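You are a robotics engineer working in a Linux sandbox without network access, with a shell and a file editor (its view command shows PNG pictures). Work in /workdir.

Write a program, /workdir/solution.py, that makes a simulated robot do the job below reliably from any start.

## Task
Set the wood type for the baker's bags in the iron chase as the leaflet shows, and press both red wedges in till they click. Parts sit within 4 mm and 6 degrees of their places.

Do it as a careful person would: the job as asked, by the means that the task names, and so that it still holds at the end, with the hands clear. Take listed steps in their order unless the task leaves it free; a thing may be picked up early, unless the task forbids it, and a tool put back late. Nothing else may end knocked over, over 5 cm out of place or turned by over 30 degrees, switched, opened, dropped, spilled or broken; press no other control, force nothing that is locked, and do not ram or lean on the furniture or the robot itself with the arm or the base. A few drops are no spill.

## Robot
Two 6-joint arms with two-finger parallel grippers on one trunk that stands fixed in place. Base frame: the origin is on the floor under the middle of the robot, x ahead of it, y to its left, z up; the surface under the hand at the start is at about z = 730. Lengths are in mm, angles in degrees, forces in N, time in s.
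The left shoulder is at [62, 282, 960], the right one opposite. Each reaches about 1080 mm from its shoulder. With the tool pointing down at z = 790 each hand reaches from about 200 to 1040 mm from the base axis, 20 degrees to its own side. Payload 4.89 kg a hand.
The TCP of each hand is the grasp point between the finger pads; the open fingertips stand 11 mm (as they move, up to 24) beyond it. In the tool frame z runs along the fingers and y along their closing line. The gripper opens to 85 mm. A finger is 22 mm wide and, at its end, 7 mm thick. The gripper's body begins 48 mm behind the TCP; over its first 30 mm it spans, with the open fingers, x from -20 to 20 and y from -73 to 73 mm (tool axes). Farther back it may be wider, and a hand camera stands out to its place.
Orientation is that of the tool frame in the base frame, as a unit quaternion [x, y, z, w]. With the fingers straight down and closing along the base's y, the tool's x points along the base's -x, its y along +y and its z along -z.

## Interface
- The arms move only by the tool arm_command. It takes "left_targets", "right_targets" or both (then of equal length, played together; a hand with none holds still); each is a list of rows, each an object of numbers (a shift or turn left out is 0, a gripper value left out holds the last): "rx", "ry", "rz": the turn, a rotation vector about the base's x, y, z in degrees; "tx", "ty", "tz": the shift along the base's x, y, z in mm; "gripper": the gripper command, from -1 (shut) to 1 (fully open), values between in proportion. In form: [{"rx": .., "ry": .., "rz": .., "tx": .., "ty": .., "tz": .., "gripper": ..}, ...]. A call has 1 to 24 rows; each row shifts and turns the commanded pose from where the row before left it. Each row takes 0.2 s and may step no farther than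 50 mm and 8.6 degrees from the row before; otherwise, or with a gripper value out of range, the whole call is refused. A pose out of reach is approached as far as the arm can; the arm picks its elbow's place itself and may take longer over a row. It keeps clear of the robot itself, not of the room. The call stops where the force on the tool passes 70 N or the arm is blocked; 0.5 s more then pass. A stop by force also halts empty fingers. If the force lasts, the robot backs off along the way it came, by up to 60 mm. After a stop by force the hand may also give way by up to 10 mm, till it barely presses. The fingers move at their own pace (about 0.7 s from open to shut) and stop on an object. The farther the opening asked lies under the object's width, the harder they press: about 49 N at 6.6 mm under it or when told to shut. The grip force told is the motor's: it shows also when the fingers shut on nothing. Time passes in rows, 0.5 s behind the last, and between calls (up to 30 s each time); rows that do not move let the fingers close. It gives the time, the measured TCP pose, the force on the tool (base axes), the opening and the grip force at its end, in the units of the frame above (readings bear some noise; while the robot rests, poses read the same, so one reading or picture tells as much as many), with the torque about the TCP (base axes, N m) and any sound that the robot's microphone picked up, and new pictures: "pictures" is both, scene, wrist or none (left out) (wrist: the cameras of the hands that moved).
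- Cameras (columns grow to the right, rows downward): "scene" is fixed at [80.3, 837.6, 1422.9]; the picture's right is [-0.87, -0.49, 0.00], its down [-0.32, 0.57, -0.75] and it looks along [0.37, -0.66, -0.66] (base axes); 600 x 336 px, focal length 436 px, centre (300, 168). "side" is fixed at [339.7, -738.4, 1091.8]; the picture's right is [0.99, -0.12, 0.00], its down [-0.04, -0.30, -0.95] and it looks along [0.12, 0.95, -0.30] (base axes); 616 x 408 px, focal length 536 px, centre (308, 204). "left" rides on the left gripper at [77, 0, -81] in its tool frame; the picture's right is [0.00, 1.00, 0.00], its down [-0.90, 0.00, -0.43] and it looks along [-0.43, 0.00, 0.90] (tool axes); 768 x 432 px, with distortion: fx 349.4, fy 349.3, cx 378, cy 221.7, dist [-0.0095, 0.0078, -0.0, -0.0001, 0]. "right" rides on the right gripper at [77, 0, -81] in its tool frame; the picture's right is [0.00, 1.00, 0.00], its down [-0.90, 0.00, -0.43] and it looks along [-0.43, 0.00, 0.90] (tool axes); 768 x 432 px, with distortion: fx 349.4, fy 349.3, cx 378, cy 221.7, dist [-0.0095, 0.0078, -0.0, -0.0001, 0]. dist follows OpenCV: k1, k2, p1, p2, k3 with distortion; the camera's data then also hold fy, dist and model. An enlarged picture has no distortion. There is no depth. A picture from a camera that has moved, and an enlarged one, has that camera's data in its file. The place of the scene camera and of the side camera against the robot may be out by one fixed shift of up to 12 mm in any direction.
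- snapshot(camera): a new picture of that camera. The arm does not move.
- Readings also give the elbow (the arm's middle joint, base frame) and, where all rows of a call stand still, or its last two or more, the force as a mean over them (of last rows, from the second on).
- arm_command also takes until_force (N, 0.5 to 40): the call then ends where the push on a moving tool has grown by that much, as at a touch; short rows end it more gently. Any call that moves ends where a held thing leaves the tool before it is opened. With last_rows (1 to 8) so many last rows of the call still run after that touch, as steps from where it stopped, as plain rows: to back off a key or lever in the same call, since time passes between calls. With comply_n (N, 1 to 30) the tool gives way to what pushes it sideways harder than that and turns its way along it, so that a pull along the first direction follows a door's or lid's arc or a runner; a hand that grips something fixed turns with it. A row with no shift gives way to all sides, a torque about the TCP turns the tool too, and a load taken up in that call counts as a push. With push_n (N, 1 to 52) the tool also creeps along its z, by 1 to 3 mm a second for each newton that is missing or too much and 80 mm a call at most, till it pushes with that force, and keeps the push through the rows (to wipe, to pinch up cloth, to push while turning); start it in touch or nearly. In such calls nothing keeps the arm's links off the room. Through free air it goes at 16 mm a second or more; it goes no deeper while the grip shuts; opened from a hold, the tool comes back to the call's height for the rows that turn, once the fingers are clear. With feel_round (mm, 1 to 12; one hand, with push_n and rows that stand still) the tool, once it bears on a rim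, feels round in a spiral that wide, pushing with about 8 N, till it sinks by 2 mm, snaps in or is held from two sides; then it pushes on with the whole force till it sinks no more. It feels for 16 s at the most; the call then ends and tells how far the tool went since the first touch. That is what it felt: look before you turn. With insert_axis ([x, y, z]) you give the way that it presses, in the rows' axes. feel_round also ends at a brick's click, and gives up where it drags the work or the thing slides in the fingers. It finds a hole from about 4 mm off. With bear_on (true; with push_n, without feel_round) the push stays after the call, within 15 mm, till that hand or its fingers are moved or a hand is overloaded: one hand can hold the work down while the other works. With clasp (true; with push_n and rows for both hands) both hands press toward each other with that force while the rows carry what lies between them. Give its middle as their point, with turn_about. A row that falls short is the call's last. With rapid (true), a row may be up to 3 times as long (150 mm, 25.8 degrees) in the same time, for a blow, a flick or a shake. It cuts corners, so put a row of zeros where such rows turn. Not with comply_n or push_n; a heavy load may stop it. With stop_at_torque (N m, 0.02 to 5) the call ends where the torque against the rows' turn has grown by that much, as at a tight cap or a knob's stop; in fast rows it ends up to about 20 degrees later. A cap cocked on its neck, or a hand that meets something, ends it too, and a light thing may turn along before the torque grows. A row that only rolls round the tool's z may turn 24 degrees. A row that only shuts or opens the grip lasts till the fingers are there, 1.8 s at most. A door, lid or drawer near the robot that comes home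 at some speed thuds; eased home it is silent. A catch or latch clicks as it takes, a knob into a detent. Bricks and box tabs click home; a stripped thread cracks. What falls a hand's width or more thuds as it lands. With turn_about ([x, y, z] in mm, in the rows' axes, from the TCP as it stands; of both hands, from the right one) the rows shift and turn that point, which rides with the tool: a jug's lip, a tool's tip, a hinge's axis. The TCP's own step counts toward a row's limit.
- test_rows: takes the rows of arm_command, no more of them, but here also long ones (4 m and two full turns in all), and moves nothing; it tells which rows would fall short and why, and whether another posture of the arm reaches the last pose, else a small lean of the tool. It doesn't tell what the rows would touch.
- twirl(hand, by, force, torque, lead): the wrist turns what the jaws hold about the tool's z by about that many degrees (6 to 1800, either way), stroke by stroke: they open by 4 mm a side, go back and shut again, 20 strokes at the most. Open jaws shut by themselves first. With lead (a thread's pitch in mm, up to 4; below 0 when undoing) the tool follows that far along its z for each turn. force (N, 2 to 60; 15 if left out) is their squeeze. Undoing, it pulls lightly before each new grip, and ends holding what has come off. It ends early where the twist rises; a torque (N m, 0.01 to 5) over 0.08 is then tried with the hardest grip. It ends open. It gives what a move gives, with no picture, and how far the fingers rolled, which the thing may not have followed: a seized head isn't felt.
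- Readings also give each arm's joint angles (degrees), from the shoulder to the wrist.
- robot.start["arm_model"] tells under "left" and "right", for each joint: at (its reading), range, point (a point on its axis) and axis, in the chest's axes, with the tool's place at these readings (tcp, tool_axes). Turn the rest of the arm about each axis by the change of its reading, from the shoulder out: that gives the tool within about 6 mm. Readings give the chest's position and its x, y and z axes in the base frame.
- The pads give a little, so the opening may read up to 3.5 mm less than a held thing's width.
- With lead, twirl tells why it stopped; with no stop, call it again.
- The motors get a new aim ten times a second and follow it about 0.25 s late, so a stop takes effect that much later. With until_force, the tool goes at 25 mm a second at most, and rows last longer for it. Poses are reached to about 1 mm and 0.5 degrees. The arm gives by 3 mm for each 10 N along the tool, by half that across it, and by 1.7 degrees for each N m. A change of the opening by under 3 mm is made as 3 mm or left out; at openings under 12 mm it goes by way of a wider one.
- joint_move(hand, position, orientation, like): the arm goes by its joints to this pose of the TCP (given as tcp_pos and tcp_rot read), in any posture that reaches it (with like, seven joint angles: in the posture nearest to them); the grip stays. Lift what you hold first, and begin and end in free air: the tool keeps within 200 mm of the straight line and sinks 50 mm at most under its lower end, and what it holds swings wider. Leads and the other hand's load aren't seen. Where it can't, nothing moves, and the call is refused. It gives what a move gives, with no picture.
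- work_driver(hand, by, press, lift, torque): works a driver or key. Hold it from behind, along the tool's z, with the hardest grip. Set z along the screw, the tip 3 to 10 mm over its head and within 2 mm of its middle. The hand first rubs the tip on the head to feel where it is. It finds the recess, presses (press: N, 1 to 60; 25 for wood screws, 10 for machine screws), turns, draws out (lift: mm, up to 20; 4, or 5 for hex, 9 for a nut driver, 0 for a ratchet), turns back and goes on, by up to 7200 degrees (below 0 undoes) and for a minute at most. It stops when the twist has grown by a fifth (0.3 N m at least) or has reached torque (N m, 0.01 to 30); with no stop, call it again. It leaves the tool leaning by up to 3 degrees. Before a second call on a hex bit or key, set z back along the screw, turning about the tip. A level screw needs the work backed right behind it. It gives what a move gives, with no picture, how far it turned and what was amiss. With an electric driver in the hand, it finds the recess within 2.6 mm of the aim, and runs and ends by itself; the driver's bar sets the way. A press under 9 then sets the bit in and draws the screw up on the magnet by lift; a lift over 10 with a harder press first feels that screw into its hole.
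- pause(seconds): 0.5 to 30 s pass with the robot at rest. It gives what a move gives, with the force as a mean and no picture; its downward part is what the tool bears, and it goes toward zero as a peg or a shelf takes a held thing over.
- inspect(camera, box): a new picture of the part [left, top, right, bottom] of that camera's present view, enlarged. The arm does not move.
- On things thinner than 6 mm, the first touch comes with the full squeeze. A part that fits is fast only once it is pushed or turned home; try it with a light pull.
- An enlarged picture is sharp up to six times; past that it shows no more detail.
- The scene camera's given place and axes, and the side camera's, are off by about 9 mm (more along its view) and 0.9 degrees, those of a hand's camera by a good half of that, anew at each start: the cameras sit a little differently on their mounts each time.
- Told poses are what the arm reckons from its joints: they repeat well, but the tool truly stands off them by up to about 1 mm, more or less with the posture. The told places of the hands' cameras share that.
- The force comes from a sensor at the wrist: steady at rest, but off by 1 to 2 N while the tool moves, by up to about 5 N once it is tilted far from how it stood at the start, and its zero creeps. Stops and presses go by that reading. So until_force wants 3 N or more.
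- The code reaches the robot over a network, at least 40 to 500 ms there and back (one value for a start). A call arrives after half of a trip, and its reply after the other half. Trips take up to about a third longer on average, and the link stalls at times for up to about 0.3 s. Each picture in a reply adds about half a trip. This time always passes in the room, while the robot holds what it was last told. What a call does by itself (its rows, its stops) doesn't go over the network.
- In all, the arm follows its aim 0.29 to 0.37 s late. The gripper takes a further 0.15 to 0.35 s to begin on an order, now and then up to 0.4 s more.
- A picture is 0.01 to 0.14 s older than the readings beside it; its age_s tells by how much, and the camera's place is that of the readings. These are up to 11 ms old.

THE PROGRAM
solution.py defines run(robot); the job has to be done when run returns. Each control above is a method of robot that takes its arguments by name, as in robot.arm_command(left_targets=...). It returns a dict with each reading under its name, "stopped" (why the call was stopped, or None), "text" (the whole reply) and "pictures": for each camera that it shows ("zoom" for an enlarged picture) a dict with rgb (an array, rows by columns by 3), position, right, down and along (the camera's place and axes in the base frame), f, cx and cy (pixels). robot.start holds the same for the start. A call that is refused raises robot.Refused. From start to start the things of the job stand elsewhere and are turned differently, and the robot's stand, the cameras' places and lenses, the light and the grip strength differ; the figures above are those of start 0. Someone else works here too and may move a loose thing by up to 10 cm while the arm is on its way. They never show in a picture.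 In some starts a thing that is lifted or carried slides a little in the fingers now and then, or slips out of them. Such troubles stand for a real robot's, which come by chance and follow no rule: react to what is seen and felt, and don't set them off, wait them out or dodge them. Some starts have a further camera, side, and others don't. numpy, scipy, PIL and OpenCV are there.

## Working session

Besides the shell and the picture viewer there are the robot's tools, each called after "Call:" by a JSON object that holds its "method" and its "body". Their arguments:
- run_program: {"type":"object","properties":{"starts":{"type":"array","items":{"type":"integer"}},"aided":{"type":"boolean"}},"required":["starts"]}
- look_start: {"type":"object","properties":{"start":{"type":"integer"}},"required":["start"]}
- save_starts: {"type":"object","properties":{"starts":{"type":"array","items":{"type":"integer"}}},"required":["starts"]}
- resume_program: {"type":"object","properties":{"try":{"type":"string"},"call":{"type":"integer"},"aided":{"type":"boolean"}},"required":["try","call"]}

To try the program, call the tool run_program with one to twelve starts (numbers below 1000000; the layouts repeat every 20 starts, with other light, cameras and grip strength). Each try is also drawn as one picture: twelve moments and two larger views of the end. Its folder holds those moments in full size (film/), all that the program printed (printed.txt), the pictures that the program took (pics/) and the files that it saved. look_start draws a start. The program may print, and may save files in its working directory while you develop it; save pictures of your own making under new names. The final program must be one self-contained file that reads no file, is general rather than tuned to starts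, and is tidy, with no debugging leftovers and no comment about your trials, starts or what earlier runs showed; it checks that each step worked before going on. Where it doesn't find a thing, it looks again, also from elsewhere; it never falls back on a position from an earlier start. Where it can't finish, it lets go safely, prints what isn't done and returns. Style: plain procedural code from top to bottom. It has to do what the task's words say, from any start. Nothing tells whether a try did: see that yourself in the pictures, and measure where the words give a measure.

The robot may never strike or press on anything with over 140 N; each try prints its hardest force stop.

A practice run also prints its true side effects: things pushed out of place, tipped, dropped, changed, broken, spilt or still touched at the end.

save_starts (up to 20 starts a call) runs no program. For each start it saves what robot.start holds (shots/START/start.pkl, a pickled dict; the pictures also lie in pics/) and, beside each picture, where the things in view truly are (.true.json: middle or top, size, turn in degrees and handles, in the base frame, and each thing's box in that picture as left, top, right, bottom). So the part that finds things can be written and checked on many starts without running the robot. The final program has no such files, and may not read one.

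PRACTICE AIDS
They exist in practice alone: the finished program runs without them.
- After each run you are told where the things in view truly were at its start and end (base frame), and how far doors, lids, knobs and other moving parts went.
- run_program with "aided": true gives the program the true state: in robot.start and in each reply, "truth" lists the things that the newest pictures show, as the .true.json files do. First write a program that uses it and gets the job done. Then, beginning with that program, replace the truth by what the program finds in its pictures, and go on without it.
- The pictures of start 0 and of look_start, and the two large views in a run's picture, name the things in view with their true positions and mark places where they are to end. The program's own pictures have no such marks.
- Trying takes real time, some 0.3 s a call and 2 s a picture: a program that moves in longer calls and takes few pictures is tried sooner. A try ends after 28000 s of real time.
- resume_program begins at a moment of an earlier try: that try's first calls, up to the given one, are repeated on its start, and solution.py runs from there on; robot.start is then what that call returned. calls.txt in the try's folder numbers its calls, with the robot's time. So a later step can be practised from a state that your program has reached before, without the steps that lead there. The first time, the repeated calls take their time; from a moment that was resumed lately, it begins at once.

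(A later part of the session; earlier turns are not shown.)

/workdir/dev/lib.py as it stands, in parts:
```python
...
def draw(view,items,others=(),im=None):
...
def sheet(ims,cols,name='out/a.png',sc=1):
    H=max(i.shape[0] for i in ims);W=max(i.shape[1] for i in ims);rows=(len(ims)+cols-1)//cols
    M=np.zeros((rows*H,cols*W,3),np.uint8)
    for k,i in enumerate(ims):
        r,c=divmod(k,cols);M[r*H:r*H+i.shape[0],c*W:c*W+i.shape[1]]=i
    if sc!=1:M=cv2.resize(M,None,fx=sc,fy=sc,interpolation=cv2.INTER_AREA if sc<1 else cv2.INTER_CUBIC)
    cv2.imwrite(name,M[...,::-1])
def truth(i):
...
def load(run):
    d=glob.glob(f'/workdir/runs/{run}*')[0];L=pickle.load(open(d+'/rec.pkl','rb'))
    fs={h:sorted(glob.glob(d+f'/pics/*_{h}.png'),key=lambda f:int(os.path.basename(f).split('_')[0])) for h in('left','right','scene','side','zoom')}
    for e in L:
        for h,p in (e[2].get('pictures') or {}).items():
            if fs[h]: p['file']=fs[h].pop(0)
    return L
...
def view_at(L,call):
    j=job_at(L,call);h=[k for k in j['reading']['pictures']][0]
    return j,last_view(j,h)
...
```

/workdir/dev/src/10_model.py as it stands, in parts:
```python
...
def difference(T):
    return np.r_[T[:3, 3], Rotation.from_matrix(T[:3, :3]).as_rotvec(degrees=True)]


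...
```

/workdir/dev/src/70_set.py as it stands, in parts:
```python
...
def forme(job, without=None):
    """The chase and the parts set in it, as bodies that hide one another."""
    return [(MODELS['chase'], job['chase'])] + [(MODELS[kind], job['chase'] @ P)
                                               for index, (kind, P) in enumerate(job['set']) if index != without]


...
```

```bash
cd /workdir && cat dev/src/50_survey.py dev/src/90_run.py
```

```text
# ---------------------------------------------------------------- knowing the table

MAP_CELL = 4
MAP_X, MAP_Y = np.arange(100, 1300, MAP_CELL), np.arange(-950, 950, MAP_CELL)


def begin(robot):
    job = dict(robot=robot, reading=robot.start, table=730.0, aim={}, mount={}, gains={}, level={},
               chase=None, things=[], set=[], held=None, stray=None, clicked=False, locked=set())
    for hand in HANDS:
        picture = robot.start['pictures'][hand]
        job['aim'][hand] = tool_pose(job, hand)
        job['gains'][hand] = white_balance(picture)
        lever = picture['position'] - job['aim'][hand][:3, 3]
        job['mount'][hand] = pose([lever @ picture[axis] for axis in ('right', 'down', 'along')])
    return job


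def overview(job, variant=0):
    """Pictures of the whole table from high up; each variant takes them from other places."""
    views = []
    dx, dy, yaw = ((0, 0, 0), (-40, -110, -20), (40, 110, 20))[variant % 3]
    for hand in HANDS:
        rise(job, hand, 200)
    for hand in HANDS:
        for x, pitch in ((460, 18), (680, 8)):
            target = pointing((x + dx, (290 + dy) * SIDE[hand], job['table'] + 330), yaw * SIDE[hand], pitch)
            move(job, hand, target, grip=85, rest=2, picture=True)
            views.append(dict(last_view(job, hand), hand=hand))
        park(job, hand)
    return views


def solve_mount(job, hand, sightings):
    """Sets the camera's mount and the chase's place to agree with all sightings; gives the misfit."""
    def unpack(x):
        return job['mount'][hand] @ offset(x[:6]), pose((*x[6:8], 0)) @ job['chase'] @ pose(axes='z', angles=x[8])

    def errors(x):
        mount, chase = unpack(x)
        return [edge_errors(view, view['told'] @ mount, chase, *rest) for view, *rest in sightings]

    x, spreads = np.zeros(9), np.array([20, 20, 20, 2, 2, 2, 50, 50, 20])
    for loss in ('linear', 'cauchy'):
        x = least_squares(lambda y: np.concatenate(errors(y) + [y / spreads]), x, loss=loss, f_scale=0.5).x
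    misfit = max(np.median(abs(left)) for left in errors(x))
    if misfit < 0.6:
        job['mount'][hand], job['chase'] = unpack(x)
    return misfit


def sight_chase(view, near):
    """The chase's edge points as a picture from a camera not yet measured shows them, or None."""
    model = MODELS['chase']
    start, _ = search([view], model, near, np.eye(4), [span(21, 3), span(21, 3), [0], [0], [0], span(4, 2)], width=2.5)
    T, quality = fit([view], model, about_middle(model, start, np.eye(4)), [10, 10, 10, 1.5, 1.5, 5], (), (5, 3, 1.6))
    edges = visible_edges(view, model, T)
    return sighting(view, edges, T, 0.8) if quality > 0.5 and len(edges['points']) > 100 else None


def measure_camera(job, hand, skew=0):
    """Measures how the camera sits on the hand, by views of the chase from all round and a touch on its floor."""
    sightings, middle = [], job['chase'][:3, 3]
    ahead = arm_heading(job, hand, pointing(middle, 0))
    for turn, distance in ((-150, 205), (-75, 240), (150, 205), (75, 190), (0, 200)):
        target = viewpoint(job, hand, middle, ahead + turn * (1 - skew), distance + 100 * skew)
        if target is not None:
            sightings.append(sight_chase(look_from(job, hand, target, grip=85), job['chase']))
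    sightings = [seen for seen in sightings if seen]
    if len(sightings) < 4 or solve_mount(job, hand, sightings) >= 0.6:
        return False
    home = unit((shoulder(job, hand) - middle) * (1, 1, 0))
    over = pointing(job['chase'][:3, 3] + 25 * home + (0, 0, fingertip(0) + 6), ahead)
    if not travel(job, hand, at_height(over, job['table'] + TRAVEL), grip=0):
        return False
    if not move(job, hand, over, step=5, force=5):
        shift(job, hand, (0, 0, 4))
    touched = feel(job, hand, (0, 0, -22))
    floor = tool_pose(job, hand)[2, 3] - fingertip(0)
    rise(job, hand)
    if touched:
        job['chase'] = at_height(job['chase'], floor)
        job['table'] = job['level'][hand] = floor - PLATE
        misfit = solve_mount(job, hand, sightings)
        trace('camera', hand, difference(job['mount'][hand]), 'chase', difference(job['chase']), 'misfit', misfit, len(sightings))
    return touched


def in_chase(job, xy, margin=0):
    return (abs(apply(inv(job['chase']), (*xy, job['table']))[:2]) < np.add((OUTER_X, OUTER_Y), margin)).all()


def note_things(job, view):
    """Brings the list of loose things up to date with a picture."""
    eye = view['pose'][:3, 3]
    for thing in list(job['things']):
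        shade, shown = plan(view, pose((*thing['xy'], job['table'] + 12)), span(8, 2), span(8, 2))
        if shown.all() and is_table(shade).mean() > 0.9:
            forget(job, thing['xy'], 1)
    for blob in blobs(view, job['table']):
        blob['range'] = norm(np.r_[blob['xy'], job['table']] - eye) + norm(blob['xy'] - eye[:2]) + 900 * ~blob['whole']
        if not blob['on_table'] or in_chase(job, blob['xy'], 8) or any(
                thing['family'] == blob['family'] and thing['range'] < blob['range'] + 60
                and norm(thing['xy'] - blob['xy']) < (15 if blob['whole'] else 70) for thing in job['things']):
            continue
        blob['odds'] = {blob['family']: 0}
        if blob['family'] == 'block':
            readings = read_letter(view, blob['xy'], job['table'])
            best, _, T = readings[0]
            blob['odds'] = {letter: likeness - best if best > 0.72 else -0.1 for likeness, letter, _ in readings}
            blob['xy'] = T[:2, 3] if best > 0.72 else blob['xy']
        job['things'] = [thing for thing in job['things'] if thing['family'] != blob['family']
                         or norm(thing['xy'] - blob['xy']) > (22 if thing['whole'] else 70)] + [blob]


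def note_part(job, kind, T):
    """Enters a part whose pose is known in the list of loose things."""
    xy = apply(T, MODELS[kind]['middle'])[:2]
    forget(job, xy)
    job['things'].append(dict(family='block' if kind in WIDTHS else kind, xy=xy, yaw=heading(T[:, 0]), whole=True,
                              range=0, odds={kind: 0.1}))


def forget(job, xy, radius=25):
    job['things'] = [thing for thing in job['things'] if norm(thing['xy'] - xy[:2]) > radius]


def chart_table(job, views):
    """Lists the loose things, and maps where the table is bare and what stands at its back."""
    job['things'], green = [], np.zeros((len(MAP_Y), len(MAP_X)), np.uint8)
    for view in views:
        view['pose'] = view['told'] @ job['mount'][view['hand']]
        note_things(job, view)
        shade, shown = plan(view, pose((0, 0, job['table'])), MAP_X, MAP_Y)
        green |= shown & is_table(shade) & (shade[..., 2] > 0.1)
    green = cv2.morphologyEx(green, cv2.MORPH_OPEN, disc(1))
    cv2.fillConvexPoly(green, map_cells(apply(job['chase'], box((-95, 95), (-90, 90), [0]))[[0, 1, 3, 2]]), 1)
    job['top'] = cv2.morphologyEx(green, cv2.MORPH_CLOSE, disc(10))
    tall = np.uint8((job['top'] == 0) & (MAP_X > job['chase'][0, 3]))
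    job['tall'] = np.clip(1.9 * MAP_CELL * cv2.distanceTransform(tall, cv2.DIST_L2, 3), 70 * tall, 290)


def map_cells(points):
    cells = np.int32(np.round((np.asarray(points)[..., :2] - (MAP_X[0], MAP_Y[0])) / MAP_CELL))
    return np.clip(cells, 0, (len(MAP_X) - 1, len(MAP_Y) - 1)).astype(np.int32)


def heights(job):
    """A map of how high things stand over the table."""
    low = np.zeros_like(job['tall'])
    for thing in job['things']:
        if thing['family'] == 'strip':
            ends = map_cells(apply(pose((*thing['xy'], 0), 'z', thing['yaw']), [(-62, 0, 0), (62, 0, 0)]))
            cv2.line(low, *map(tuple, ends), STRIP_SIDE, 6)
        else:
            cv2.circle(low, tuple(map_cells(thing['xy'])), 7, 28, -1)
    outline = map_cells(apply(job['chase'], box((-92, 92), (-86, 86), [0]))[[0, 1, 3, 2]])
    return np.maximum(cv2.fillConvexPoly(low, outline, PLATE + BLOCK_HEIGHT), job['tall'])


def headroom(job, hand, T, height_map):
    """The least height of the hand and wrist, fingers aside, over what stands under them."""
    shell = 60 * unit(box((-1, 0, 1), (-1, 0, 1), (-1, 0)))
    first, second = wrist_joints(job, hand, T)
    points = np.vstack([apply(T, HAND_OUTLINE), first + shell, (first + second) / 2 + shell, second + shell])
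    cells = map_cells(points)
    return (points[:, 2] - job['table'] - height_map[cells[:, 1], cells[:, 0]]).min()



def free_spots(job, radius):
    """Bare places on the table with `radius` of room, those handiest for both hands first."""
    room = cv2.distanceTransform(np.uint8((job['top'] > 0) & (heights(job) == 0)), cv2.DIST_L2, 3) * MAP_CELL
    rows, columns = np.nonzero(room[::8, ::8] > radius)
    spots = np.column_stack([MAP_X[::8][columns], MAP_Y[::8][rows]])
    return spots[np.argsort(norm((spots - (520, 0)) * (1.5, 1), axis=1))][:60]


# ---------------------------------------------------------------- the job

def survey(job):
    """Finds the chase, measures both cameras and lists the loose things."""
    for variant in range(3):
        views = overview(job, variant)
        job['chase'] = find_chase(views, job['table'])
        if job['chase'] is not None:
            break
    else:
        raise GiveUp('I cannot find the chase')
    for hand in HANDS:
        if not any(measure_camera(job, hand, skew) for skew in (0, 0.2, 0.4)):
            raise GiveUp(f'I cannot get a good look at the chase with the {hand} hand')
    chart_table(job, views)


def next_step(job):
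    """Does what is due next; tells whether the job is finished."""
    loose_wedges = [index for index, (kind, _) in enumerate(job['set'])
                    if kind == 'wedge' and index not in job['locked']]
    if job['held']:
        put_back(job)
    elif loose_wedges:
        press_wedge(job, loose_wedges[0])
    elif len(job['set']) < len(ORDER):
        set_next(job)
    else:
        return True
    return False


def work(job):
    survey(job)
    progress, steps = None, 0
    while True:
        now = len(job['set']), len(job['locked'])
        progress, steps = now, steps + 1 if now == progress else 0
        if steps > 20:
            raise GiveUp('the same step keeps going wrong')
        try:
            if next_step(job):
                return
        except Mishap as mishap:
            print(f'Trying again: {mishap}.')
            trace('MISHAP', mishap)


def run_job(robot):
    job = begin(robot)
    try:
        work(job)
        print('FRESH BREAD is set, and both wedges have clicked in.')
        trace('DONE')
    except GiveUp as reason:
        print(f'Not finished: {reason}.')
        trace('GIVEUP', reason)
    for hand in HANDS:
        park(job, hand)
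```

```bash
cd /workdir && cat dev/src/60_handle.py
```

```text
# ---------------------------------------------------------------- taking a part and putting it down

def resting_poses(kind):
    """The part on each of the faces that it can rest on, its middle over the origin, the right way up first."""
    model, poses = MODELS[kind], []
    turns = ((0, 0), (90, 0), (0, 90), (180, 0), (-90, 0), (0, -90))
    for turn in turns[:dict(strip=1, wedge=4).get(kind, 6)]:
        T = pose(axes='xy', angles=turn)
        poses.append(pose((*-apply(T, model['middle'])[:2], -apply(T, model['corners'])[:, 2].min())) @ T)
    return poses


def examine(view, kind, xy, floor, others=()):
    """The pose of the part of that kind that rests near xy, or None."""
    model, rests = MODELS[kind], resting_poses(kind)
    if kind in WIDTHS:
        likeness, letter, T = read_letter(view, xy, floor)[0]
        if likeness > 0.72:
            T, quality = fit_lying([view], letter, T, others, 2, 6)
            trace('examine', kind, 'read', letter, likeness, quality, difference(T))
            return T if letter == kind and quality > 0.6 else None
    grid = [span(10, 2), span(10, 2), [0], [0], [0], span(15, 3 if kind == 'strip' else 6)]
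    guesses = [search([view], model, pose((*xy, floor), 'z', yaw) @ rest, np.eye(4), grid, others)
               for rest in rests for yaw in range(0, 360, 30)]
    fits = [fit_lying([view], kind, T, others) for T, _ in sorted(guesses, key=lambda guess: -guess[1])[:8]]
    T, quality = max(fits, key=lambda found: found[1])
    trace('examine', kind, [(round(q, 2), round(t[2, 2])) for t, q in fits], difference(T))
    return T if quality > 0.65 else None


def look_at(job, xy, distance=190):
    """A close picture of a place on the table, by the hand that is handiest; None if neither gets near."""
    point = np.r_[xy, job['table'] + 12]
    for hand in sorted(HANDS, key=lambda hand: norm(shoulder(job, hand) - point)):
        target = viewpoint(job, hand, point, arm_heading(job, hand, pointing(point, 0)), distance)
        if target is not None:
            job['table'] = job['level'][hand]
            return look_from(job, hand, target, grip=85)
    return None


def find_part(job, kind):
    """Looks closely at the likeliest things until one is the part; looks the table over anew if none is."""
    for variant in range(1, 5):
        for _ in range(6):
            things = [thing for thing in job['things'] if thing['odds'].get(kind, -1) > -0.12]
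            if not things:
                break
            xy = max(things, key=lambda thing: thing['odds'][kind] - 0.05 * (not thing['whole'])
                     - norm(thing['xy'] - (520, 0)) / 2e4)['xy']
            view = look_at(job, xy)
            if view is not None:
                note_things(job, view)
            for thing in job['things']:
                if kind in thing['odds'] and norm(thing['xy'] - xy) < 30:
                    T = None if view is None else examine(view, kind, thing['xy'], job['table'])
                    if T is not None:
                        note_part(job, kind, T)
                        return T
                    del thing['odds'][kind]
        if variant < 4:
            chart_table(job, overview(job, variant))
    raise GiveUp(f'I cannot find the {name(kind)}')


def extent(kind, direction):
    """The part's size along a direction of its own frame."""
    return float(np.ptp(MODELS[kind]['corners'] @ direction))


def top_grips(kind, T, axis, depth):
    """Both grips from above (the tool's pose in the part's frame) that close along an axis, `depth` under the top.

    A strip is taken a little off its middle, so that the camera sees both of its ends.
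    """
    middle, top = apply(T, MODELS[kind]['middle']), apply(T, MODELS[kind]['corners'])[:, 2].max()
    position = (*middle[:2], top - depth + fingertip(extent(kind, np.eye(3)[axis])))
    aside = pose((-4 * (kind == 'strip'), 0, 0))
    return [inv(T) @ pointing(position, heading(T[:, axis]) + turn) @ aside for turn in (-90, 90)]


def ease(job, hand, T, height_map):
    """How freely the hand stands at T; below zero where it doesn't get there or would touch something."""
    if not (reaches(job, hand, T) and reaches(job, hand, at_height(T, job['table'] + TRAVEL))):
        return -1
    return min(headroom(job, hand, T, height_map) - 6, 20)


def choose_grip(job, grips, poses, height_map):
    """The hand and grip that serve best for a part at all of these poses, or None."""
    best, best_score = None, -np.inf
    for hand, grip in itertools.product(HANDS, grips):
        least = min(ease(job, hand, T @ grip, height_map) for T in poses)
        score = least - sum(norm(T[:3, 3] - shoulder(job, hand)) for T in poses) / 100
        if least >= 0 and score > best_score:
            best, best_score = (hand, grip), score
    return best


def take(job, hand, kind, T, grip, others=(), margin=12):
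    """Takes the part at T by that grip, after one more look from just above, and lifts it."""
    job['table'] = job['level'][hand]
    width = extent(kind, grip[:3, 1])
    expect(travel(job, hand, at_height(T @ grip, job['table'] + TRAVEL), grip=width + margin)
           and move(job, hand, raised(T @ grip, 22), step=5, force=6, rest=2, picture=True),
           f'the way to the {name(kind)} is blocked')
    view = last_view(job, hand)
    seen, quality = fit_lying([view], kind, T, others, 4, 6)
    trace('take', kind, hand, quality, difference(inv(T) @ seen))
    expect(quality > 0.6 and (T[2, 2] < 0.9 or kind not in WIDTHS or letter_likeness(view, kind, seen) > 0.6),
           f'the {name(kind)} is no longer where it was')
    expect(move(job, hand, raised(seen @ grip, 20)) and move(job, hand, seen @ grip, step=3, force=5),
           f'a finger came down on something at the {name(kind)}')
    set_opening(job, hand, max(width - 12, 0))
    trace('gripped', opening(job, hand), job['reading'][hand + '_grip_force'], difference(inv(seen @ grip) @ tool_pose(job, hand)))
    if not -4 < opening(job, hand) - width < 2:
        let_go(job, hand, width + margin)
        raise Mishap(f'the fingers missed the {name(kind)}')
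    lag = difference(inv(seen @ grip) @ tool_pose(job, hand))
    job['held'] = dict(hand=hand, kind=kind, grip=grip @ offset(lag * (1, 0, 1, 0, 1, 0)), width=opening(job, hand))
    job['held']['t'] = job['reading']['t']  # trace
    forget(job, apply(T, MODELS[kind]['middle']))
    rise(job, hand)


def let_go(job, hand, width, **options):
    job['held'] = None
    set_opening(job, hand, width)
    shift(job, hand, (0, 0, 12), step=4)
    rise(job, hand, **options)


def measure_grip(job, view, others=()):
    """Measures how the part really sits in the fingers; tells whether the picture shows it."""
    held = job['held']
    model, tool = MODELS[held['kind']], view['tool']
    T = tool @ inv(held['grip'])
    best, quality = fit([view], model, about_middle(model, T, tool), [5, 0.3, 3, 0.1, 0.7, 0.2], others, (3, 1.6, 1.2))
    for pitch in (0, -12, 12, -24, 24) if quality < 0.8 else ():
        start = about_middle(model, T, tool)([0, 0, 0, 0, pitch, 0])
        start, _ = search([view], model, start, tool, [span(12, 1), [0], span(6, 1.5), [0], span(6, 3), [0]], others)
        slid, slid_quality = fit([view], model, about_middle(model, start, tool), [5, 0.3, 2, 0.1, 3, 0.2], others)
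        if slid_quality - 0.1 > quality:
            best, quality = slid, slid_quality - 0.1
    trace('in hand', quality, np.r_[apply(inv(tool) @ best, model['middle']) - apply(inv(tool) @ T, model['middle']), difference(inv(tool) @ best @ inv(T) @ tool)[3:]])
    if quality > 0.5:
        held['grip'] = inv(best) @ tool
    return quality > 0.5


def carry(job, T, height):
    """Carries the held part to `height` over the pose T and gives a picture from there."""
    hand, tool = job['held']['hand'], T @ job['held']['grip']
    expect(travel(job, hand, at_height(tool, max(job['table'] + TRAVEL, tool[2, 3] + height)))
           and move(job, hand, raised(tool, height), step=5, force=6, rest=2, picture=True), 'the way is blocked')
    return last_view(job, hand)


def put_down(job, T):
    """Sets the held part on the table at T."""
    hand, kind, width = (job['held'][key] for key in ('hand', 'kind', 'width'))
    view = carry(job, T, 28)
    measure_grip(job, view)
    tool = T @ job['held']['grip']
    if move(job, hand, raised(tool, 25)) and move(job, hand, raised(tool, 4), step=4, force=5):
        feel(job, hand, (0, 0, -8))
    trace('down', difference(inv(tool) @ tool_pose(job, hand)))
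    if tool_pose(job, hand)[2, 3] > tool[2, 3] + 9:
        job['top'][tuple(map_cells(T[:2, 3])[::-1])] = 0
        raise Mishap('something lies where the part was to go')
    note_part(job, kind, T)
    let_go(job, hand, width + 12)


def nearest_rest(kind, T):
    """The pose T tipped onto the face that is most nearly down."""
    up = max((rest[2, :3] for rest in resting_poses(kind)), key=lambda up: up @ T[2, :3])
    middle, axis = apply(T, MODELS[kind]['middle']), np.cross(T[:3, :3] @ up, (0, 0, 1))
    tip = unit(axis) * np.degrees(np.arccos(np.clip(up @ T[2, :3], -1, 1)))
    return pose(middle) @ offset(np.r_[0, 0, 0, tip]) @ pose(-middle) @ T


def put_back(job):
    """Sets the held part down on a bare place."""
    hand, kind, grip = (job['held'][key] for key in ('hand', 'kind', 'grip'))
    rise(job, hand)
    spot = find_spot(job, hand, kind, nearest_rest(kind, tool_pose(job, hand) @ inv(grip)), grip)
    if spot is None:
        raise GiveUp(f'there is no room to put the {name(kind)} down')
    put_down(job, spot)


def moved_to(kind, T, xy, turn):
    """The pose T shifted so that the part's middle is at xy, and turned about the upright."""
    return pose((*xy, 0), 'z', turn) @ pose((*-apply(T, MODELS[kind]['middle'])[:2], 0)) @ T


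def find_spot(job, hand, kind, T, grip, suits=lambda T: True):
    """A pose on the bare table, the same way up as T, that the hand gets to with this grip and that suits."""
    height_map = heights(job)
    T = raised(T, job['table'] - apply(T, MODELS[kind]['corners'])[:, 2].min())
    for xy in free_spots(job, MODELS[kind]['size'].max() / 2 + 45):
        spots = [moved_to(kind, T, xy, turn) for turn in range(0, 360, 30)]
        spots.sort(key=lambda spot: awkwardness(job, hand, spot @ grip))
        for spot in spots:
            if ease(job, hand, spot @ grip, height_map) >= 0 and suits(spot):
                return spot
    return None


def awkwardness(job, hand, T):
    """How far the tool's yaw is from straight ahead or, if the tool leans far, from straight across."""
    yaw, pitch, _ = tool_angles(job, hand, T)
    return abs(abs(yaw - arm_heading(job, hand, T)) - 90 * (abs(pitch) > 25))


def set_aside(job, kind, T, suits):
    """Moves a part to a bare place from where the next step can be done."""
    height_map = heights(job)
    axes = [axis for axis in (1, 0, 2) if abs(T[2, axis]) < 0.5 and MODELS[kind]['size'][axis] < 60]
    for axis in axes if kind != 'wedge' else sorted(axes):
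        way = choose_grip(job, top_grips(kind, T, axis, 10), [T], height_map)
        spot = way and find_spot(job, way[0], kind, T, way[1], suits)
        if spot is not None:
            take(job, way[0], kind, T, way[1])
            return put_down(job, spot)
    raise GiveUp(f'the {name(kind)} lies where I cannot take it')


def slanted_grip(kind, T):
    """The grip for a quarter turn that brings the part's foot down, or nearer to that, and the turned pose."""
    model = MODELS[kind]
    foot = -T[:3, 2] if T[2, 2] > -0.5 else T[:3, 1]
    corners, middle = apply(T, model['corners']), apply(T, model['middle'])
    tips = middle + foot * ((corners - middle) @ foot).max() - 12.5 * foot
    tips[2] = max(corners[:, 2].min() + 8, corners[:, 2].max() - 13)
    across = np.cross((0, 0, 1), foot)
    tool = pointing(tips, heading(foot), -33) @ pose((0, 0, -fingertip(extent(kind, across @ T[:3, :3]))))
    return inv(T) @ tool, pose(middle) @ offset(np.r_[0, 0, 0, 90 * unit(across)]) @ pose(-middle) @ T


def turn_up(job, kind, T):
    """Gives a part that doesn't stand on its foot a quarter turn, by a slanted grip."""
    height_map = heights(job)

    def way_at(T):
        grip, _ = slanted_grip(kind, T)
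        way = choose_grip(job, [grip], [T], height_map)
        return way if way and awkwardness(job, way[0], T @ grip) < 50 else None

    if way_at(T) is None:
        return set_aside(job, kind, T, way_at)
    hand, grip = way_at(T)
    spot = find_spot(job, hand, kind, slanted_grip(kind, T)[1], grip)
    if spot is None:
        raise GiveUp(f'there is no room to turn the {name(kind)}')
    take(job, hand, kind, T, grip)
    put_down(job, spot)
```

```bash
cd /workdir && cat dev/src/70_set.py
```

```text
# ---------------------------------------------------------------- setting the type

def leaflet_order():
    """The parts in the order of the leaflet, each with its place in the chase."""
    order, y = [], HEAD_Y
    for word in ('FRESH', 'BREAD'):
        x = LINE_LENGTH / 2
        for letter in word:
            order.append((letter, pose((x - WIDTHS[letter] / 2, y - BLOCK_DEPTH / 2, 0))))
            x -= WIDTHS[letter]
        order.append(('strip', pose((0, y - BLOCK_DEPTH - STRIP_SIDE / 2, 0))))
        y -= BLOCK_DEPTH + STRIP_SIDE
    return order + [('wedge', pose((x, NOTCH_Y + WEDGE_THICK / 2, 0))) for x in (NOTCH_X, -NOTCH_X)]


ORDER = leaflet_order()


def forme(job, without=None):
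    """The chase and the parts set in it, as bodies that hide one another."""
    return [(MODELS['chase'], job['chase'])] + [(MODELS[kind], job['chase'] @ P)
                                               for index, (kind, P) in enumerate(job['set']) if index != without]


def measure_forme(job, view, loose=()):
    """Measures the chase and the parts set in it anew; tells whether the picture shows the chase."""
    model = MODELS['chase']
    start = at_height(job['chase'], job['table'] + PLATE)
    T, quality = fit([view], model, about_middle(model, start, np.eye(4)), [5, 5, 0.12, 0.03, 0.03, 2],
                     forme(job)[1:] + list(loose))
    trace('chase', quality, difference(inv(job['chase']) @ T))
    if quality < 0.5:
        return False
    job['chase'] = pose((*T[:2, 3], job['table'] + PLATE), 'z', heading(T[:, 0]))
    for index, (kind, P) in enumerate(job['set']):
        others = forme(job, index) + list(loose)
        if len(visible_edges(view, MODELS[kind], job['chase'] @ P, others)['points']) > 40:
            T, quality = fit_lying([view], kind, job['chase'] @ P, others)
            if quality > 0.6:
                T = inv(job['chase']) @ T
                job['set'][index] = kind, pose((*T[:2, 3], P[2, 3]), 'z', heading(T[:, 0]))
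    trace('set', ' '.join('%s(%.1f %.1f %.1f)' % (k[0], *difference(inv(Q) @ P)[[0, 1, 5]]) for (k, P), (_, Q) in zip(job['set'], ORDER)))
    return True


def chase_way(job, direction):
    return job['chase'][:3, :3] @ direction


def held_pose(job):
    """The held part's pose in the chase."""
    return inv(job['chase']) @ tool_pose(job, job['held']['hand']) @ inv(job['held']['grip'])


def tips_over_foot(job):
    """How high the fingertips' lowest corner is over the foot of the held part."""
    tip = fingertip(job['held']['width'])
    return apply(job['held']['grip'], [(-11, 0, tip), (11, 0, tip)])[:, 2].min()


def hold_at(job, P, **options):
    """Moves the held part to a pose in the chase."""
    return move(job, job['held']['hand'], job['chase'] @ P @ job['held']['grip'], **options)


def hover(job, place):
    """Brings the held part over its place, and measures it and the forme from there."""
    view = carry(job, job['chase'] @ place, 29)
    held, planned = job['held'], job['held']['grip']
    expect(measure_grip(job, view, forme(job)), 'the part has shifted in the fingers')
    slid = difference(held['grip'] @ inv(planned))
    expect(abs(slid[2]) < 3.5 and norm(slid[3:]) < 8, 'the part has slid in the fingers')
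    expect(measure_forme(job, view, [(MODELS[held['kind']], view['tool'] @ inv(held['grip']))]),
           'the chase is not where it was')


def corners_set(job, indices):
    return np.vstack([apply(job['set'][i][1], MODELS[job['set'][i][0]]['corners']) for i in indices])


def lower(job, xy, height):
    """Lowers the held part at xy to a height over the chase's floor, or to a touch; gives the height reached."""
    hold_at(job, pose((*xy, max(held_pose(job)[2, 3], height))), step=5, rest=1)
    hold_at(job, pose((*xy, height)), step=1.5, force=4)
    trace('lower', np.array(xy), height, '->', difference(held_pose(job)), job['reading']['stopped'])
    return held_pose(job)[2, 3]


def lower_between(job, xy, height, sidesteps):
    """Lowers the held part, stepping aside where it lands on something.

    `sidesteps` gives the step to take for the height of the landing and the number of the attempt.
    """
    aim = np.array(xy, float)
    for attempt in range(6):
        reached = lower(job, aim, height)
        if reached < height + 2.5:
            return
        shift(job, job['held']['hand'], (0, 0, 3))
        aim = aim + sidesteps(reached, attempt)
    raise Mishap('the part does not go down into its place')


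def slide(job, hand, direction, reach):
    """Slides along a direction in the chase until everything ahead is closed up; tells whether it is."""
    touched = feel(job, hand, chase_way(job, np.array(direction) * reach), step=0.7)
    trace('slide', direction, touched, difference(inv(job['chase']) @ tool_pose(job, hand))[:3], job['reading'][hand + '_ft_force'])
    return touched


def set_block(job):
    """Lowers the held block near its place and slides it up to the line above and to its neighbour."""
    index, hand, half = len(job['set']), job['held']['hand'], WIDTHS[job['held']['kind']] / 2
    first_line = index < 5
    beside = corners_set(job, [index - 1])[:, 0].min() if index % 6 else INNER_X
    above = HEAD_Y if first_line else corners_set(job, [5])[:, 1].min()
    gap = min(3, (beside - 2 * half + INNER_X) / 2)
    height = max(0.8, (WALL if first_line else STRIP_SIDE) + 1.5 - tips_over_foot(job))

    def sidesteps(reached, attempt):
        return (-0.8, -0.4) if reached > 17 else (0.8 if index % 6 else -0.8, -0.4)

    lower_between(job, (beside - half - gap, above - BLOCK_DEPTH / 2 - 3), height, sidesteps)
    if slide(job, hand, (0, 1, 0), 12):
        shift(job, hand, chase_way(job, (0, -0.5, 0)))
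    slide(job, hand, (1, 0, 0), 10)


def set_strip(job):
    """Lowers the held strip between the side walls, as near its line as the fingers allow."""
    index, hand = len(job['set']), job['held']['hand']
    line = corners_set(job, range(index - 5, index))[:, 1].min() - STRIP_SIDE / 2

    def sidesteps(reached, attempt):
        return 0.9 * (attempt + 1) * (-1) ** attempt, 0

    if index == 5:
        return lower_between(job, (0, line - 19), 0.3, sidesteps)
    lower_between(job, (0, line - 2), max(BLOCK_HEIGHT + 1.2 - tips_over_foot(job), WALL + 1), sidesteps)
    if slide(job, hand, (0, 1, 0), 8):
        hold_at(job, pose((0, *held_pose(job)[1:3, 3] - (1.3, 0))), rest=2)
    trace('strip at', difference(held_pose(job)))


def set_wedge(job):
    """Lowers the held wedge into its notch until it bears."""
    x = ORDER[len(job['set'])][1][0, 3]

    def sidesteps(reached, attempt):
        return 0.6 * (attempt + 1) * (-1) ** attempt, 0

    lower_between(job, (x, NOTCH_Y + 7), max(3, STRIP_SIDE + 1.5 - tips_over_foot(job)), sidesteps)


def push(job, hand, point, direction, reach):
    """Comes down with shut fingers, their tips' face at a point in the chase, and slides along a direction."""
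    tools = [job['chase'] @ pointing(np.array(point) - 14 * np.array(direction) + (0, 0, fingertip(0)),
                                     heading(direction) + turn) for turn in (-90, 90)]
    height_map = heights(job)
    tool = max(tools, key=lambda T: ease(job, hand, T, height_map) - abs(
        tool_angles(job, hand, T)[0] - tool_angles(job, hand, job['aim'][hand])[0]) / 400)
    touched = (travel(job, hand, at_height(tool, job['table'] + TRAVEL), grip=0)
               and move(job, hand, tool, step=4, force=5) and slide(job, hand, direction, reach))
    shift(job, hand, chase_way(job, -2 * np.array(direction)))
    rise(job, hand)
    return touched


def setting_grips(index, T):
    """The grips with which a part can be set: the fingers have to stay over the walls and the parts beside it."""
    kind = ORDER[index][0]
    if kind == 'strip':
        return top_grips(kind, T, 1, 10 if index == 5 else 5)
    return top_grips(kind, T, 0, 7) if kind == 'wedge' else top_grips(kind, T, 1, 10)


def look_at_place(job, hand, place):
    """A picture of a place in the chase from above, with the fingers wide open."""
    yaw = tool_angles(job, hand, job['aim'][hand])[0]
    target = viewpoint(job, hand, (job['chase'] @ place)[:3, 3], yaw, 205, (0, 10, -12))
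    return look_from(job, hand, job['aim'][hand] if target is None else target, grip=85)


def confirm(job, hand, kind, near):
    """Looks whether the part just let go sits in its place, and counts it as set."""
    place, model = ORDER[len(job['set'])][1], MODELS[kind]
    view = look_at_place(job, hand, place)
    measure_forme(job, view, [(model, job['chase'] @ near)])
    T, _ = fit_lying([view], kind, job['chase'] @ near, forme(job), 2, 3)
    T, quality = fit([view], model, about_middle(model, T, job['chase']), [5, 5, 1, 0.3, 0.3, 5], forme(job))
    P = inv(job['chase']) @ T
    error = difference(inv(place) @ P)
    trace('confirm', kind, quality, error)
    if quality < 0.6 or abs(error[:3]).max() > 3.3 or abs(error[3:]).max() > 4:
        job['stray'] = T[:2, 3]
        raise Mishap(f'the {name(kind)} does not sit in its place')
    job['set'].append((kind, pose((*P[:2, 3], near[2, 3]), 'z', heading(P[:, 0]))))


def set_next(job):
    """One step towards setting the next part of the leaflet."""
    index = len(job['set'])
    kind, place = ORDER[index]
    if job['stray'] is not None:
        xy, job['stray'] = job['stray'], None
        ahead = heading(xy)
        hand = HANDS[bool(xy[1] < 0)]
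        for turn in (-70, 70, 0):
            target = viewpoint(job, hand, np.r_[xy, job['table'] + 20], ahead + turn, 220)
            if target is not None: look_from(job, hand, target, grip=85)
        trace('STRAY', kind, xy)
        if in_chase(job, xy, 15): raise GiveUp('in chase')
        note_part(job, kind, pose((*xy, 0)))
    T = find_part(job, kind)
    if T[2, 2] < 0.7:
        return turn_up(job, kind, T)
    height_map = heights(job)

    def way_at(T):
        return choose_grip(job, setting_grips(index, T), [T, job['chase'] @ place], height_map)

    if way_at(T) is None:
        return set_aside(job, kind, T, way_at)
    hand, grip = way_at(T)
    take(job, hand, kind, T, grip)
    hover(job, place)
    job['clicked'] = False
    dict(strip=set_strip, wedge=set_wedge).get(kind, set_block)(job)
    near = pose((*held_pose(job)[:2, 3], 1.5 * (kind == 'wedge')))
    let_go(job, hand, extent(kind, grip[:3, 1]) + 6)
    if index == 5:
        push(job, hand, (0, near[1, 3] - STRIP_SIDE / 2 - 3, 7), (0, 1, 0), 38)
        near = place
    confirm(job, hand, kind, near)


def press_wedge(job, index):
    """Presses a wedge down with shut fingers, harder and harder until it clicks."""
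    place = at_height(job['set'][index][1], 0)
    grips = [pointing((0, 0, WEDGE_HEIGHT + fingertip(0)), yaw) for yaw in (90, 270)]
    way = choose_grip(job, grips, [job['chase'] @ place], heights(job))
    if way is None:
        raise GiveUp('I cannot reach the wedge to press it')
    hand, job['table'] = way[0], job['level'][way[0]]
    tool = at_height(job['chase'], job['table'] + PLATE) @ place @ way[1]
    expect(travel(job, hand, at_height(tool, job['table'] + TRAVEL), grip=0), 'the way to the wedge is blocked')
    touched = not move(job, hand, raised(tool, 6), step=4, force=5) or feel(job, hand, (0, 0, -10))
    trace('touch', touched, difference(inv(tool) @ tool_pose(job, hand)))
    for force in (15, 27, 39, 47, 52):
        if touched and not job['clicked']:
            command(job, hand, [dict(tx=0)] * 8, push_n=force)
            trace('press', force, difference(inv(tool) @ tool_pose(job, hand)), job['reading'][hand + '_ft_force'], job['reading']['stopped'])
    job['aim'][hand] = tool_pose(job, hand)
    rise(job, hand)
    expect(job['clicked'], 'the wedge did not click')
    job['locked'].add(index)
```

```bash
cd /workdir && awk -F'[][]' '($2>=98 && $2<=114) || ($2>=250 && $2<=320)' runs/012_start1/trace.txt | cut -c1-260; echo ------; tail -25 runs/012_start3/trace.txt | cut -c1-260; ls runs/012_start1 runs/012_start1/film
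```

```text
[98] slide (0, 1, 0) True [-26.96  42.21  37.4 ] [-0.8, -0.6, -0.5]
[100] slide (1, 0, 0) True [-23.52  41.62  37.5 ] [0.2, 1.3, 0.1]
[104] chase 0.93 [-0.07  0.12  0.03 -0.    0.    0.04]
[104] set F(1.6 -0.3 -0.1) R(1.5 -0.2 0.2) E(1.4 -0.6 -0.0)
[104] confirm S 0.97 [ 1.17 -0.26  0.2   0.   -0.05 -0.13]
[105] examine H read H 0.90 0.96 [ 441.23 -129.57  730.5     0.     -0.     21.16]
[107] take H right 0.00 [ 5.17  2.29 -0.    0.   -0.    8.29]
[107] MISHAP the letter H is no longer where it was
[110] examine H read H 0.94 0.96 [ 518.25 -155.1   730.5     0.     -0.     19.9 ]
[112] take H right 0.99 [-0.08  0.21  0.01 -0.   -0.   -0.06]
[250] gripped 14.80 48.90 [-0.12  0.24 -0.67  0.    0.    0.1 ]
[253] in hand 0.85 [ 3.21  0.   -2.2   0.    0.31 -0.01]
[253] chase 0.89 [ 0.13 -0.18 -0.03 -0.   -0.    0.05]
[253] set F(0.9 0.2 0.0) R(1.3 0.2 0.6) E(1.5 0.1 0.0) S(1.5 0.1 -0.3) H(1.6 0.1 -0.0) s(-0.6 -0.4 -0.1) B(1.0 0.1 0.1) R(1.1 0.1 0.2) E(1.5 0.1 -0.1) A(1.6 0.4 0.0) D(1.6 0.0 0.1)
[255] lower [  0.   -45.52] 15.95 -> [  0.94 -45.4   15.89   0.01  -0.02  -0.04] None
[256] slide (0, 1, 0) True [  7.38 -43.16  48.2 ] [-1.4, -0.6, 0.5]
[257] strip at [  0.29 -44.64  15.39   0.01  -0.02  -0.04]
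[261] chase 0.83 [ 0.07 -0.05 -0.03 -0.    0.   -0.02]
[261] set F(0.9 0.2 0.0) R(1.3 0.1 -0.0) E(1.5 0.1 -0.1) S(1.4 0.1 -0.3) H(1.5 0.1 0.1) s(0.1 -0.4 0.1) B(1.3 0.3 0.1) R(1.4 0.3 0.1) E(1.5 0.3 0.1) A(1.5 0.4 -0.1) D(1.5 0.3 0.0)
[261] confirm strip 0.79 [-1.84 -1.44  0.53 -0.   -0.02  0.05]
[264] examine wedge [(0.89, 0), (0.65, 0), (0.89, 0), (0.65, 0), (0.44, -1), (0.44, -1), (0.19, 0), (0.75, 1)] [ 706.37 -264.26  737.25   88.7    17.92   17.92]
[267] take wedge right 0.88 [-0.48 -0.01 -0.02  0.    1.28  0.  ]
[270] gripped 30.00 48.70 [ 0.54 -0.64  0.13 -0.15 -0.08  0.32]
[275] in hand 0.98 [-0.67  0.   -0.2   0.    0.02 -0.01]
[278] down [ 1.44  0.06 -0.65  0.16  0.01 -0.09]
[285] examine wedge [(0.93, 1), (0.93, 1), (0.93, 1), (0.93, 1), (0.25, 0), (0.41, 0), (0.12, 0), (0.53, 0)] [ 516.73    9.46  730.1    -0.      0.   -126.82]
[287] take wedge left 0.93 [-0.05  0.07 -0.   -0.    0.    0.05]
[290] gripped 30.00 48.70 [ 0.22 -0.73 -0.4  -0.14 -0.07 -0.04]
[293] in hand 0.99 [-0.15 -0.02  0.34  0.   -0.21 -0.  ]
[293] chase 0.97 [ 0.19  0.18 -0.    0.   -0.    0.04]
[293] set F(0.9 0.2 0.0) R(1.2 0.5 -0.3) E(1.5 0.1 -0.1) S(1.4 0.1 -0.3) H(1.5 0.1 0.1) s(0.1 -0.4 0.1) B(1.3 0.3 0.1) R(1.1 0.8 -0.1) E(1.5 0.3 0.1) A(1.5 0.4 -0.1) D(1.5 0.3 0.0) s(-2.0 2.0 3.1)
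[295] lower [ 35.  -59.2] 3 -> [ 35.22 -59.31  11.16   0.02  -0.12   0.07] stopped in row 15 (left hand): the force on the tool changed by as much as was asked; the commanded pose now lies on the row's line, as far along as the tool got
[298] lower [ 35.6 -59.2] 3 -> [ 35.4  -58.9   11.16   0.02  -0.12   0.07] stopped in row 4 (left hand): the force on the tool changed by as much as was asked; the commanded pose now lies on the row's line, as far along as the tool got
[301] lower [ 34.4 -59.2] 3 -> [ 34.39 -58.77  10.96   0.02  -0.12   0.07] stopped in row 5 (left hand): the force on the tool changed by as much as was asked; the commanded pose now lies on the row's line, as far along as the tool got
[304] lower [ 36.2 -59.2] 3 -> [ 36.54 -59.77  12.46  -0.22   0.33   0.07] stopped in row 4 (left hand): the force on the tool changed by as much as was asked; the commanded pose now lies on the row's line, as far along as the tool got
[307] lower [ 33.8 -59.2] 3 -> [ 33.21 -59.04  12.56   0.02  -0.12  -0.5 ] stopped in row 6 (left hand): the force on the tool changed by as much as was asked; the commanded pose now lies on the row's line, as far along as the tool got
[310] lower [ 36.8 -59.2] 3 -> [ 36.85 -59.71  12.46   0.02  -0.12   0.07] stopped in row 5 (left hand): the force on the tool changed by as much as was asked; the commanded pose now lies on the row's line, as far along as the tool got
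[311] MISHAP the part does not go down into its place
[314] in hand 0.90 [-0.19 -0.02  0.2  -0.    0.04  0.  ]
[317] down [-0.55 -0.49  0.74  0.11 -0.12 -0.31]
------
[97] lower [-26.03  39.  ] 1.87 -> [-26.02  39.43   3.07   0.18  -0.04   0.18] None
[98] slide (0, 1, 0) True [-26.59  42.27  37.4 ] [0.7, 0.4, -0.2]
[100] slide (1, 0, 0) True [-20.95  41.54  37.5 ] [0.5, -1.6, 0.0]
[104] chase 0.67 [-0.26 -0.07  0.07 -0.   -0.    0.03]
[104] set F(3.5 -0.2 0.2) R(3.5 -0.2 0.5) E(3.5 -0.4 0.4)
[104] confirm S 0.92 [ 3.16 -0.52  0.27  0.   -0.04  0.77]
[105] examine H read H 0.96 0.99 [ 734.69 -129.31  730.21    0.      0.    -90.08]
[107] take H right 0.99 [ 0.35 -0.07  0.02 -0.   -0.    0.07]
[110] gripped 42.20 36.40 [-0.13  0.88  0.12 -0.    0.   -0.33]
[113] in hand 1.00 [ 0.49  0.1  -0.55  0.01 -0.21 -0.04]
[113] chase 0.60 [-2.48  0.46  0.03 -0.    0.    0.06]
[113] set F(3.5 -0.2 0.2) R(6.1 -0.2 0.4) E(6.1 -0.4 0.5) S(3.2 -0.5 0.8)
[115] lower [-52.24  39.  ] 2.19 -> [-53.08  38.1   13.28   0.02  -0.05  -0.04] stopped in row 15 (right hand): the force on the tool changed by as much as was asked; the commanded pose now lies on the row's line, as far along as the tool got
[118] lower [-51.44  38.6 ] 2.19 -> [-51.33  39.33  13.28   0.02  -0.05  -0.04] stopped in row 6 (right hand): the force on the tool changed by as much as was asked; the commanded pose now lies on the row's line, as far along as the tool got
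[121] lower [-50.64  38.2 ] 2.19 -> [-50.59  38.36  13.28   0.02  -0.05  -0.04] stopped in row 6 (right hand): the force on the tool changed by as much as was asked; the commanded pose now lies on the row's line, as far along as the tool got
[124] lower [-49.84  37.8 ] 2.19 -> [-49.25  37.47   2.38   0.08  -0.15   0.28] None
[125] slide (0, 1, 0) True [-48.57  41.8   36.3 ] [0.9, 1.1, 0.1]
[127] slide (1, 0, 0) True [-45.78  41.34  36.8 ] [1.0, -0.9, 0.1]
[131] chase 0.64 [ 0.29  0.02  0.03 -0.    0.   -0.05]
[131] set F(6.0 -0.3 0.1) R(5.8 -0.2 0.5) E(5.8 -0.4 0.4) S(5.8 -0.6 0.3)
[131] confirm H 0.91 [ 5.57 -0.7   0.2   0.   -0.04  0.88]
[131] MISHAP the letter H does not sit in its place
[135] STRAY H [747.68 -23.26]
[135] GIVEUP in chase
real 280 cpu 20
runs/012_start1:
calls.txt
film
film.png
pics
printed.txt
rec.pkl
solution.py
trace.txt

runs/012_start1/film:
00_0s.png
01_41s.png
02_92s.png
03_138s.png
04_196s.png
05_308s.png
06_430s.png
07_657s.png
08_770s.png
09_904s.png
10_1113s.png
11_1245s.png
```

```bash
cd /workdir && head -48 runs/012_start3/trace.txt | cut -c1-200; python - <<'E'
import sys; sys.path.insert(0,'dev')
import re
s=open('dev/lib.py').read()
s=s.replace("d=glob.glob(f'/workdir/runs/{run}*')[0];","d=sorted(glob.glob(f'/workdir/runs/{run}*'),key=len)[0];")
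open('dev/lib.py','w').write(s)
from lib import *
print([t for t in truth(3) if t[0]=='chase'])
L=load('012_start3')
ims=[]
for c in (104,113,131):
    j,v=view_at(L,c)
    ims.append(draw(v,[('chase',j['chase'])],forme(j)[1:]))
    print(difference(j['chase']))
sheet(ims,2)
E
```

```text
[16] camera left [  -2.81  -30.03 -110.21   -0.25    0.36   -0.53] chase [771.81  38.67 742.1    0.     0.   107.67] misfit 0.13 5
[28] camera right [   0.68  -36.19 -100.88   -0.44    0.59    0.08] chase [772.14  38.24 742.2    0.     0.   107.53] misfit 0.19 5
[31] examine F read F 0.91 0.99 [527.98  11.66 730.11  -0.     0.   -22.81]
[33] take F left 0.97 [-0.   -0.08  0.01 -0.    0.   -0.11]
[36] gripped 42.20 36.60 [-0.64  0.16 -0.58 -0.27 -0.18 -0.08]
[39] in hand 0.95 [ 0.38 -0.03 -0.62  0.01 -0.03 -0.04]
[39] chase 0.97 [ 0.81 -0.38 -0.06 -0.   -0.    0.1 ]
[39] set 
[41] lower [54.1 39. ] 1.54 -> [53.26 39.21  1.74  0.13 -0.04 -0.02] None
[42] slide (0, 1, 0) True [54.68 41.75 36.6 ] [1.0, 0.7, 0.1]
[44] slide (1, 0, 0) True [57.62 41.76 36.4 ] [-0.1, -0.9, 0.4]
[48] chase 0.97 [-0.04 -0.18  0.04 -0.   -0.    0.05]
[48] set 
[48] confirm F 0.98 [ 1.01 -0.38  0.27 -0.   -0.02  0.91]
[49] examine R read R 0.91 0.97 [728.17 256.64 730.1   -0.    -0.    41.28]
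[51] take R left 0.97 [ 0.44 -0.24  0.02  0.   -0.    0.15]
[54] gripped 42.20 36.70 [-0.14 -0.06 -0.28 -0.04  0.11  0.11]
[57] in hand 0.92 [ 0.81 -0.08 -0.6   0.01 -0.07 -0.05]
[57] chase 0.97 [ 0.1   0.23  0.05 -0.    0.    0.02]
[57] set F(1.0 -0.4 0.9)
[59] lower [26.92 39.  ] 1.83 -> [26.53 37.99  1.52 -0.03 -0.33  0.07] None
[60] slide (0, 1, 0) True [27.6  41.98 35.8 ] [1.1, 0.8, 0.2]
[62] slide (1, 0, 0) True [30.95 41.96 35.5 ] [0.6, -0.8, 0.8]
[66] chase 0.97 [-0.47  0.03  0.04 -0.    0.   -0.02]
[66] set F(1.3 -0.3 0.5)
[66] confirm R 0.94 [ 0.82 -0.37  0.39  0.01 -0.    1.52]
[67] examine E read E 0.96 0.97 [734.13 183.34 730.1   -0.    -0.   109.58]
[69] take E left 0.98 [ 0.65  0.25  0.02  0.   -0.    0.08]
[72] gripped 42.20 36.70 [ 0.09 -0.64  0.02  0.16  0.03  0.03]
[75] in hand 0.89 [-0.05 -0.04 -0.57  0.   -0.   -0.02]
[75] chase 0.88 [ 0.18  0.34  0.08 -0.    0.   -0.04]
[75] set F(1.6 -0.1 0.8) R(0.8 -0.4 1.5)
[77] lower [-0.23 39.  ] 2.07 -> [-0.23 38.95  1.19 -0.03 -0.19  0.03] None
[78] slide (0, 1, 0) True [-0.37 42.33 35.8 ] [0.9, 0.4, 0.2]
[80] slide (1, 0, 0) True [ 4.07 41.76 35.8 ] [0.5, -1.4, -0.3]
[84] chase 0.88 [ 0.02  0.24  0.07 -0.    0.    0.04]
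[84] set F(1.5 -0.2 0.4) R(1.6 -0.2 0.5)
[84] confirm E 0.97 [ 1.21 -0.29  0.39  0.01 -0.01  0.66]
[87] examine S read S 0.95 0.99 [ 659.06 -259.77  730.21   -0.     -0.     48.23]
[89] take S right 0.97 [-0.16  0.31  0.   -0.   -0.    0.16]
[92] gripped 42.20 36.20 [ 0.26 -0.33  0.11 -0.05  0.1   0.23]
[95] in hand 0.92 [-0.14  0.14 -0.26  0.   -0.07 -0.01]
[95] chase 0.74 [-2.   -0.13  0.15 -0.    0.   -0.2 ]
[95] set F(3.1 -0.1 0.5) R(3.1 -0.1 0.7) E(1.2 -0.3 0.7)
[97] lower [-26.03  39.  ] 1.87 -> [-26.02  39.43   3.07   0.18  -0.04   0.18] None
[98] slide (0, 1, 0) True [-26.59  42.27  37.4 ] [0.7, 0.4, -0.2]
[100] slide (1, 0, 0) True [-20.95  41.54  37.5 ] [0.5, -1.6, 0.0]
[104] chase 0.67 [-0.26 -0.07  0.07 -0.   -0.    0.03]
[('chase', array([772.,  39., 742.]), 107.0)]
[772.42  36.87 742.2    0.     0.   107.49]
[772.57  36.64 742.2    0.     0.   107.52]
[772.88  34.13 742.2    0.     0.   107.58]
```

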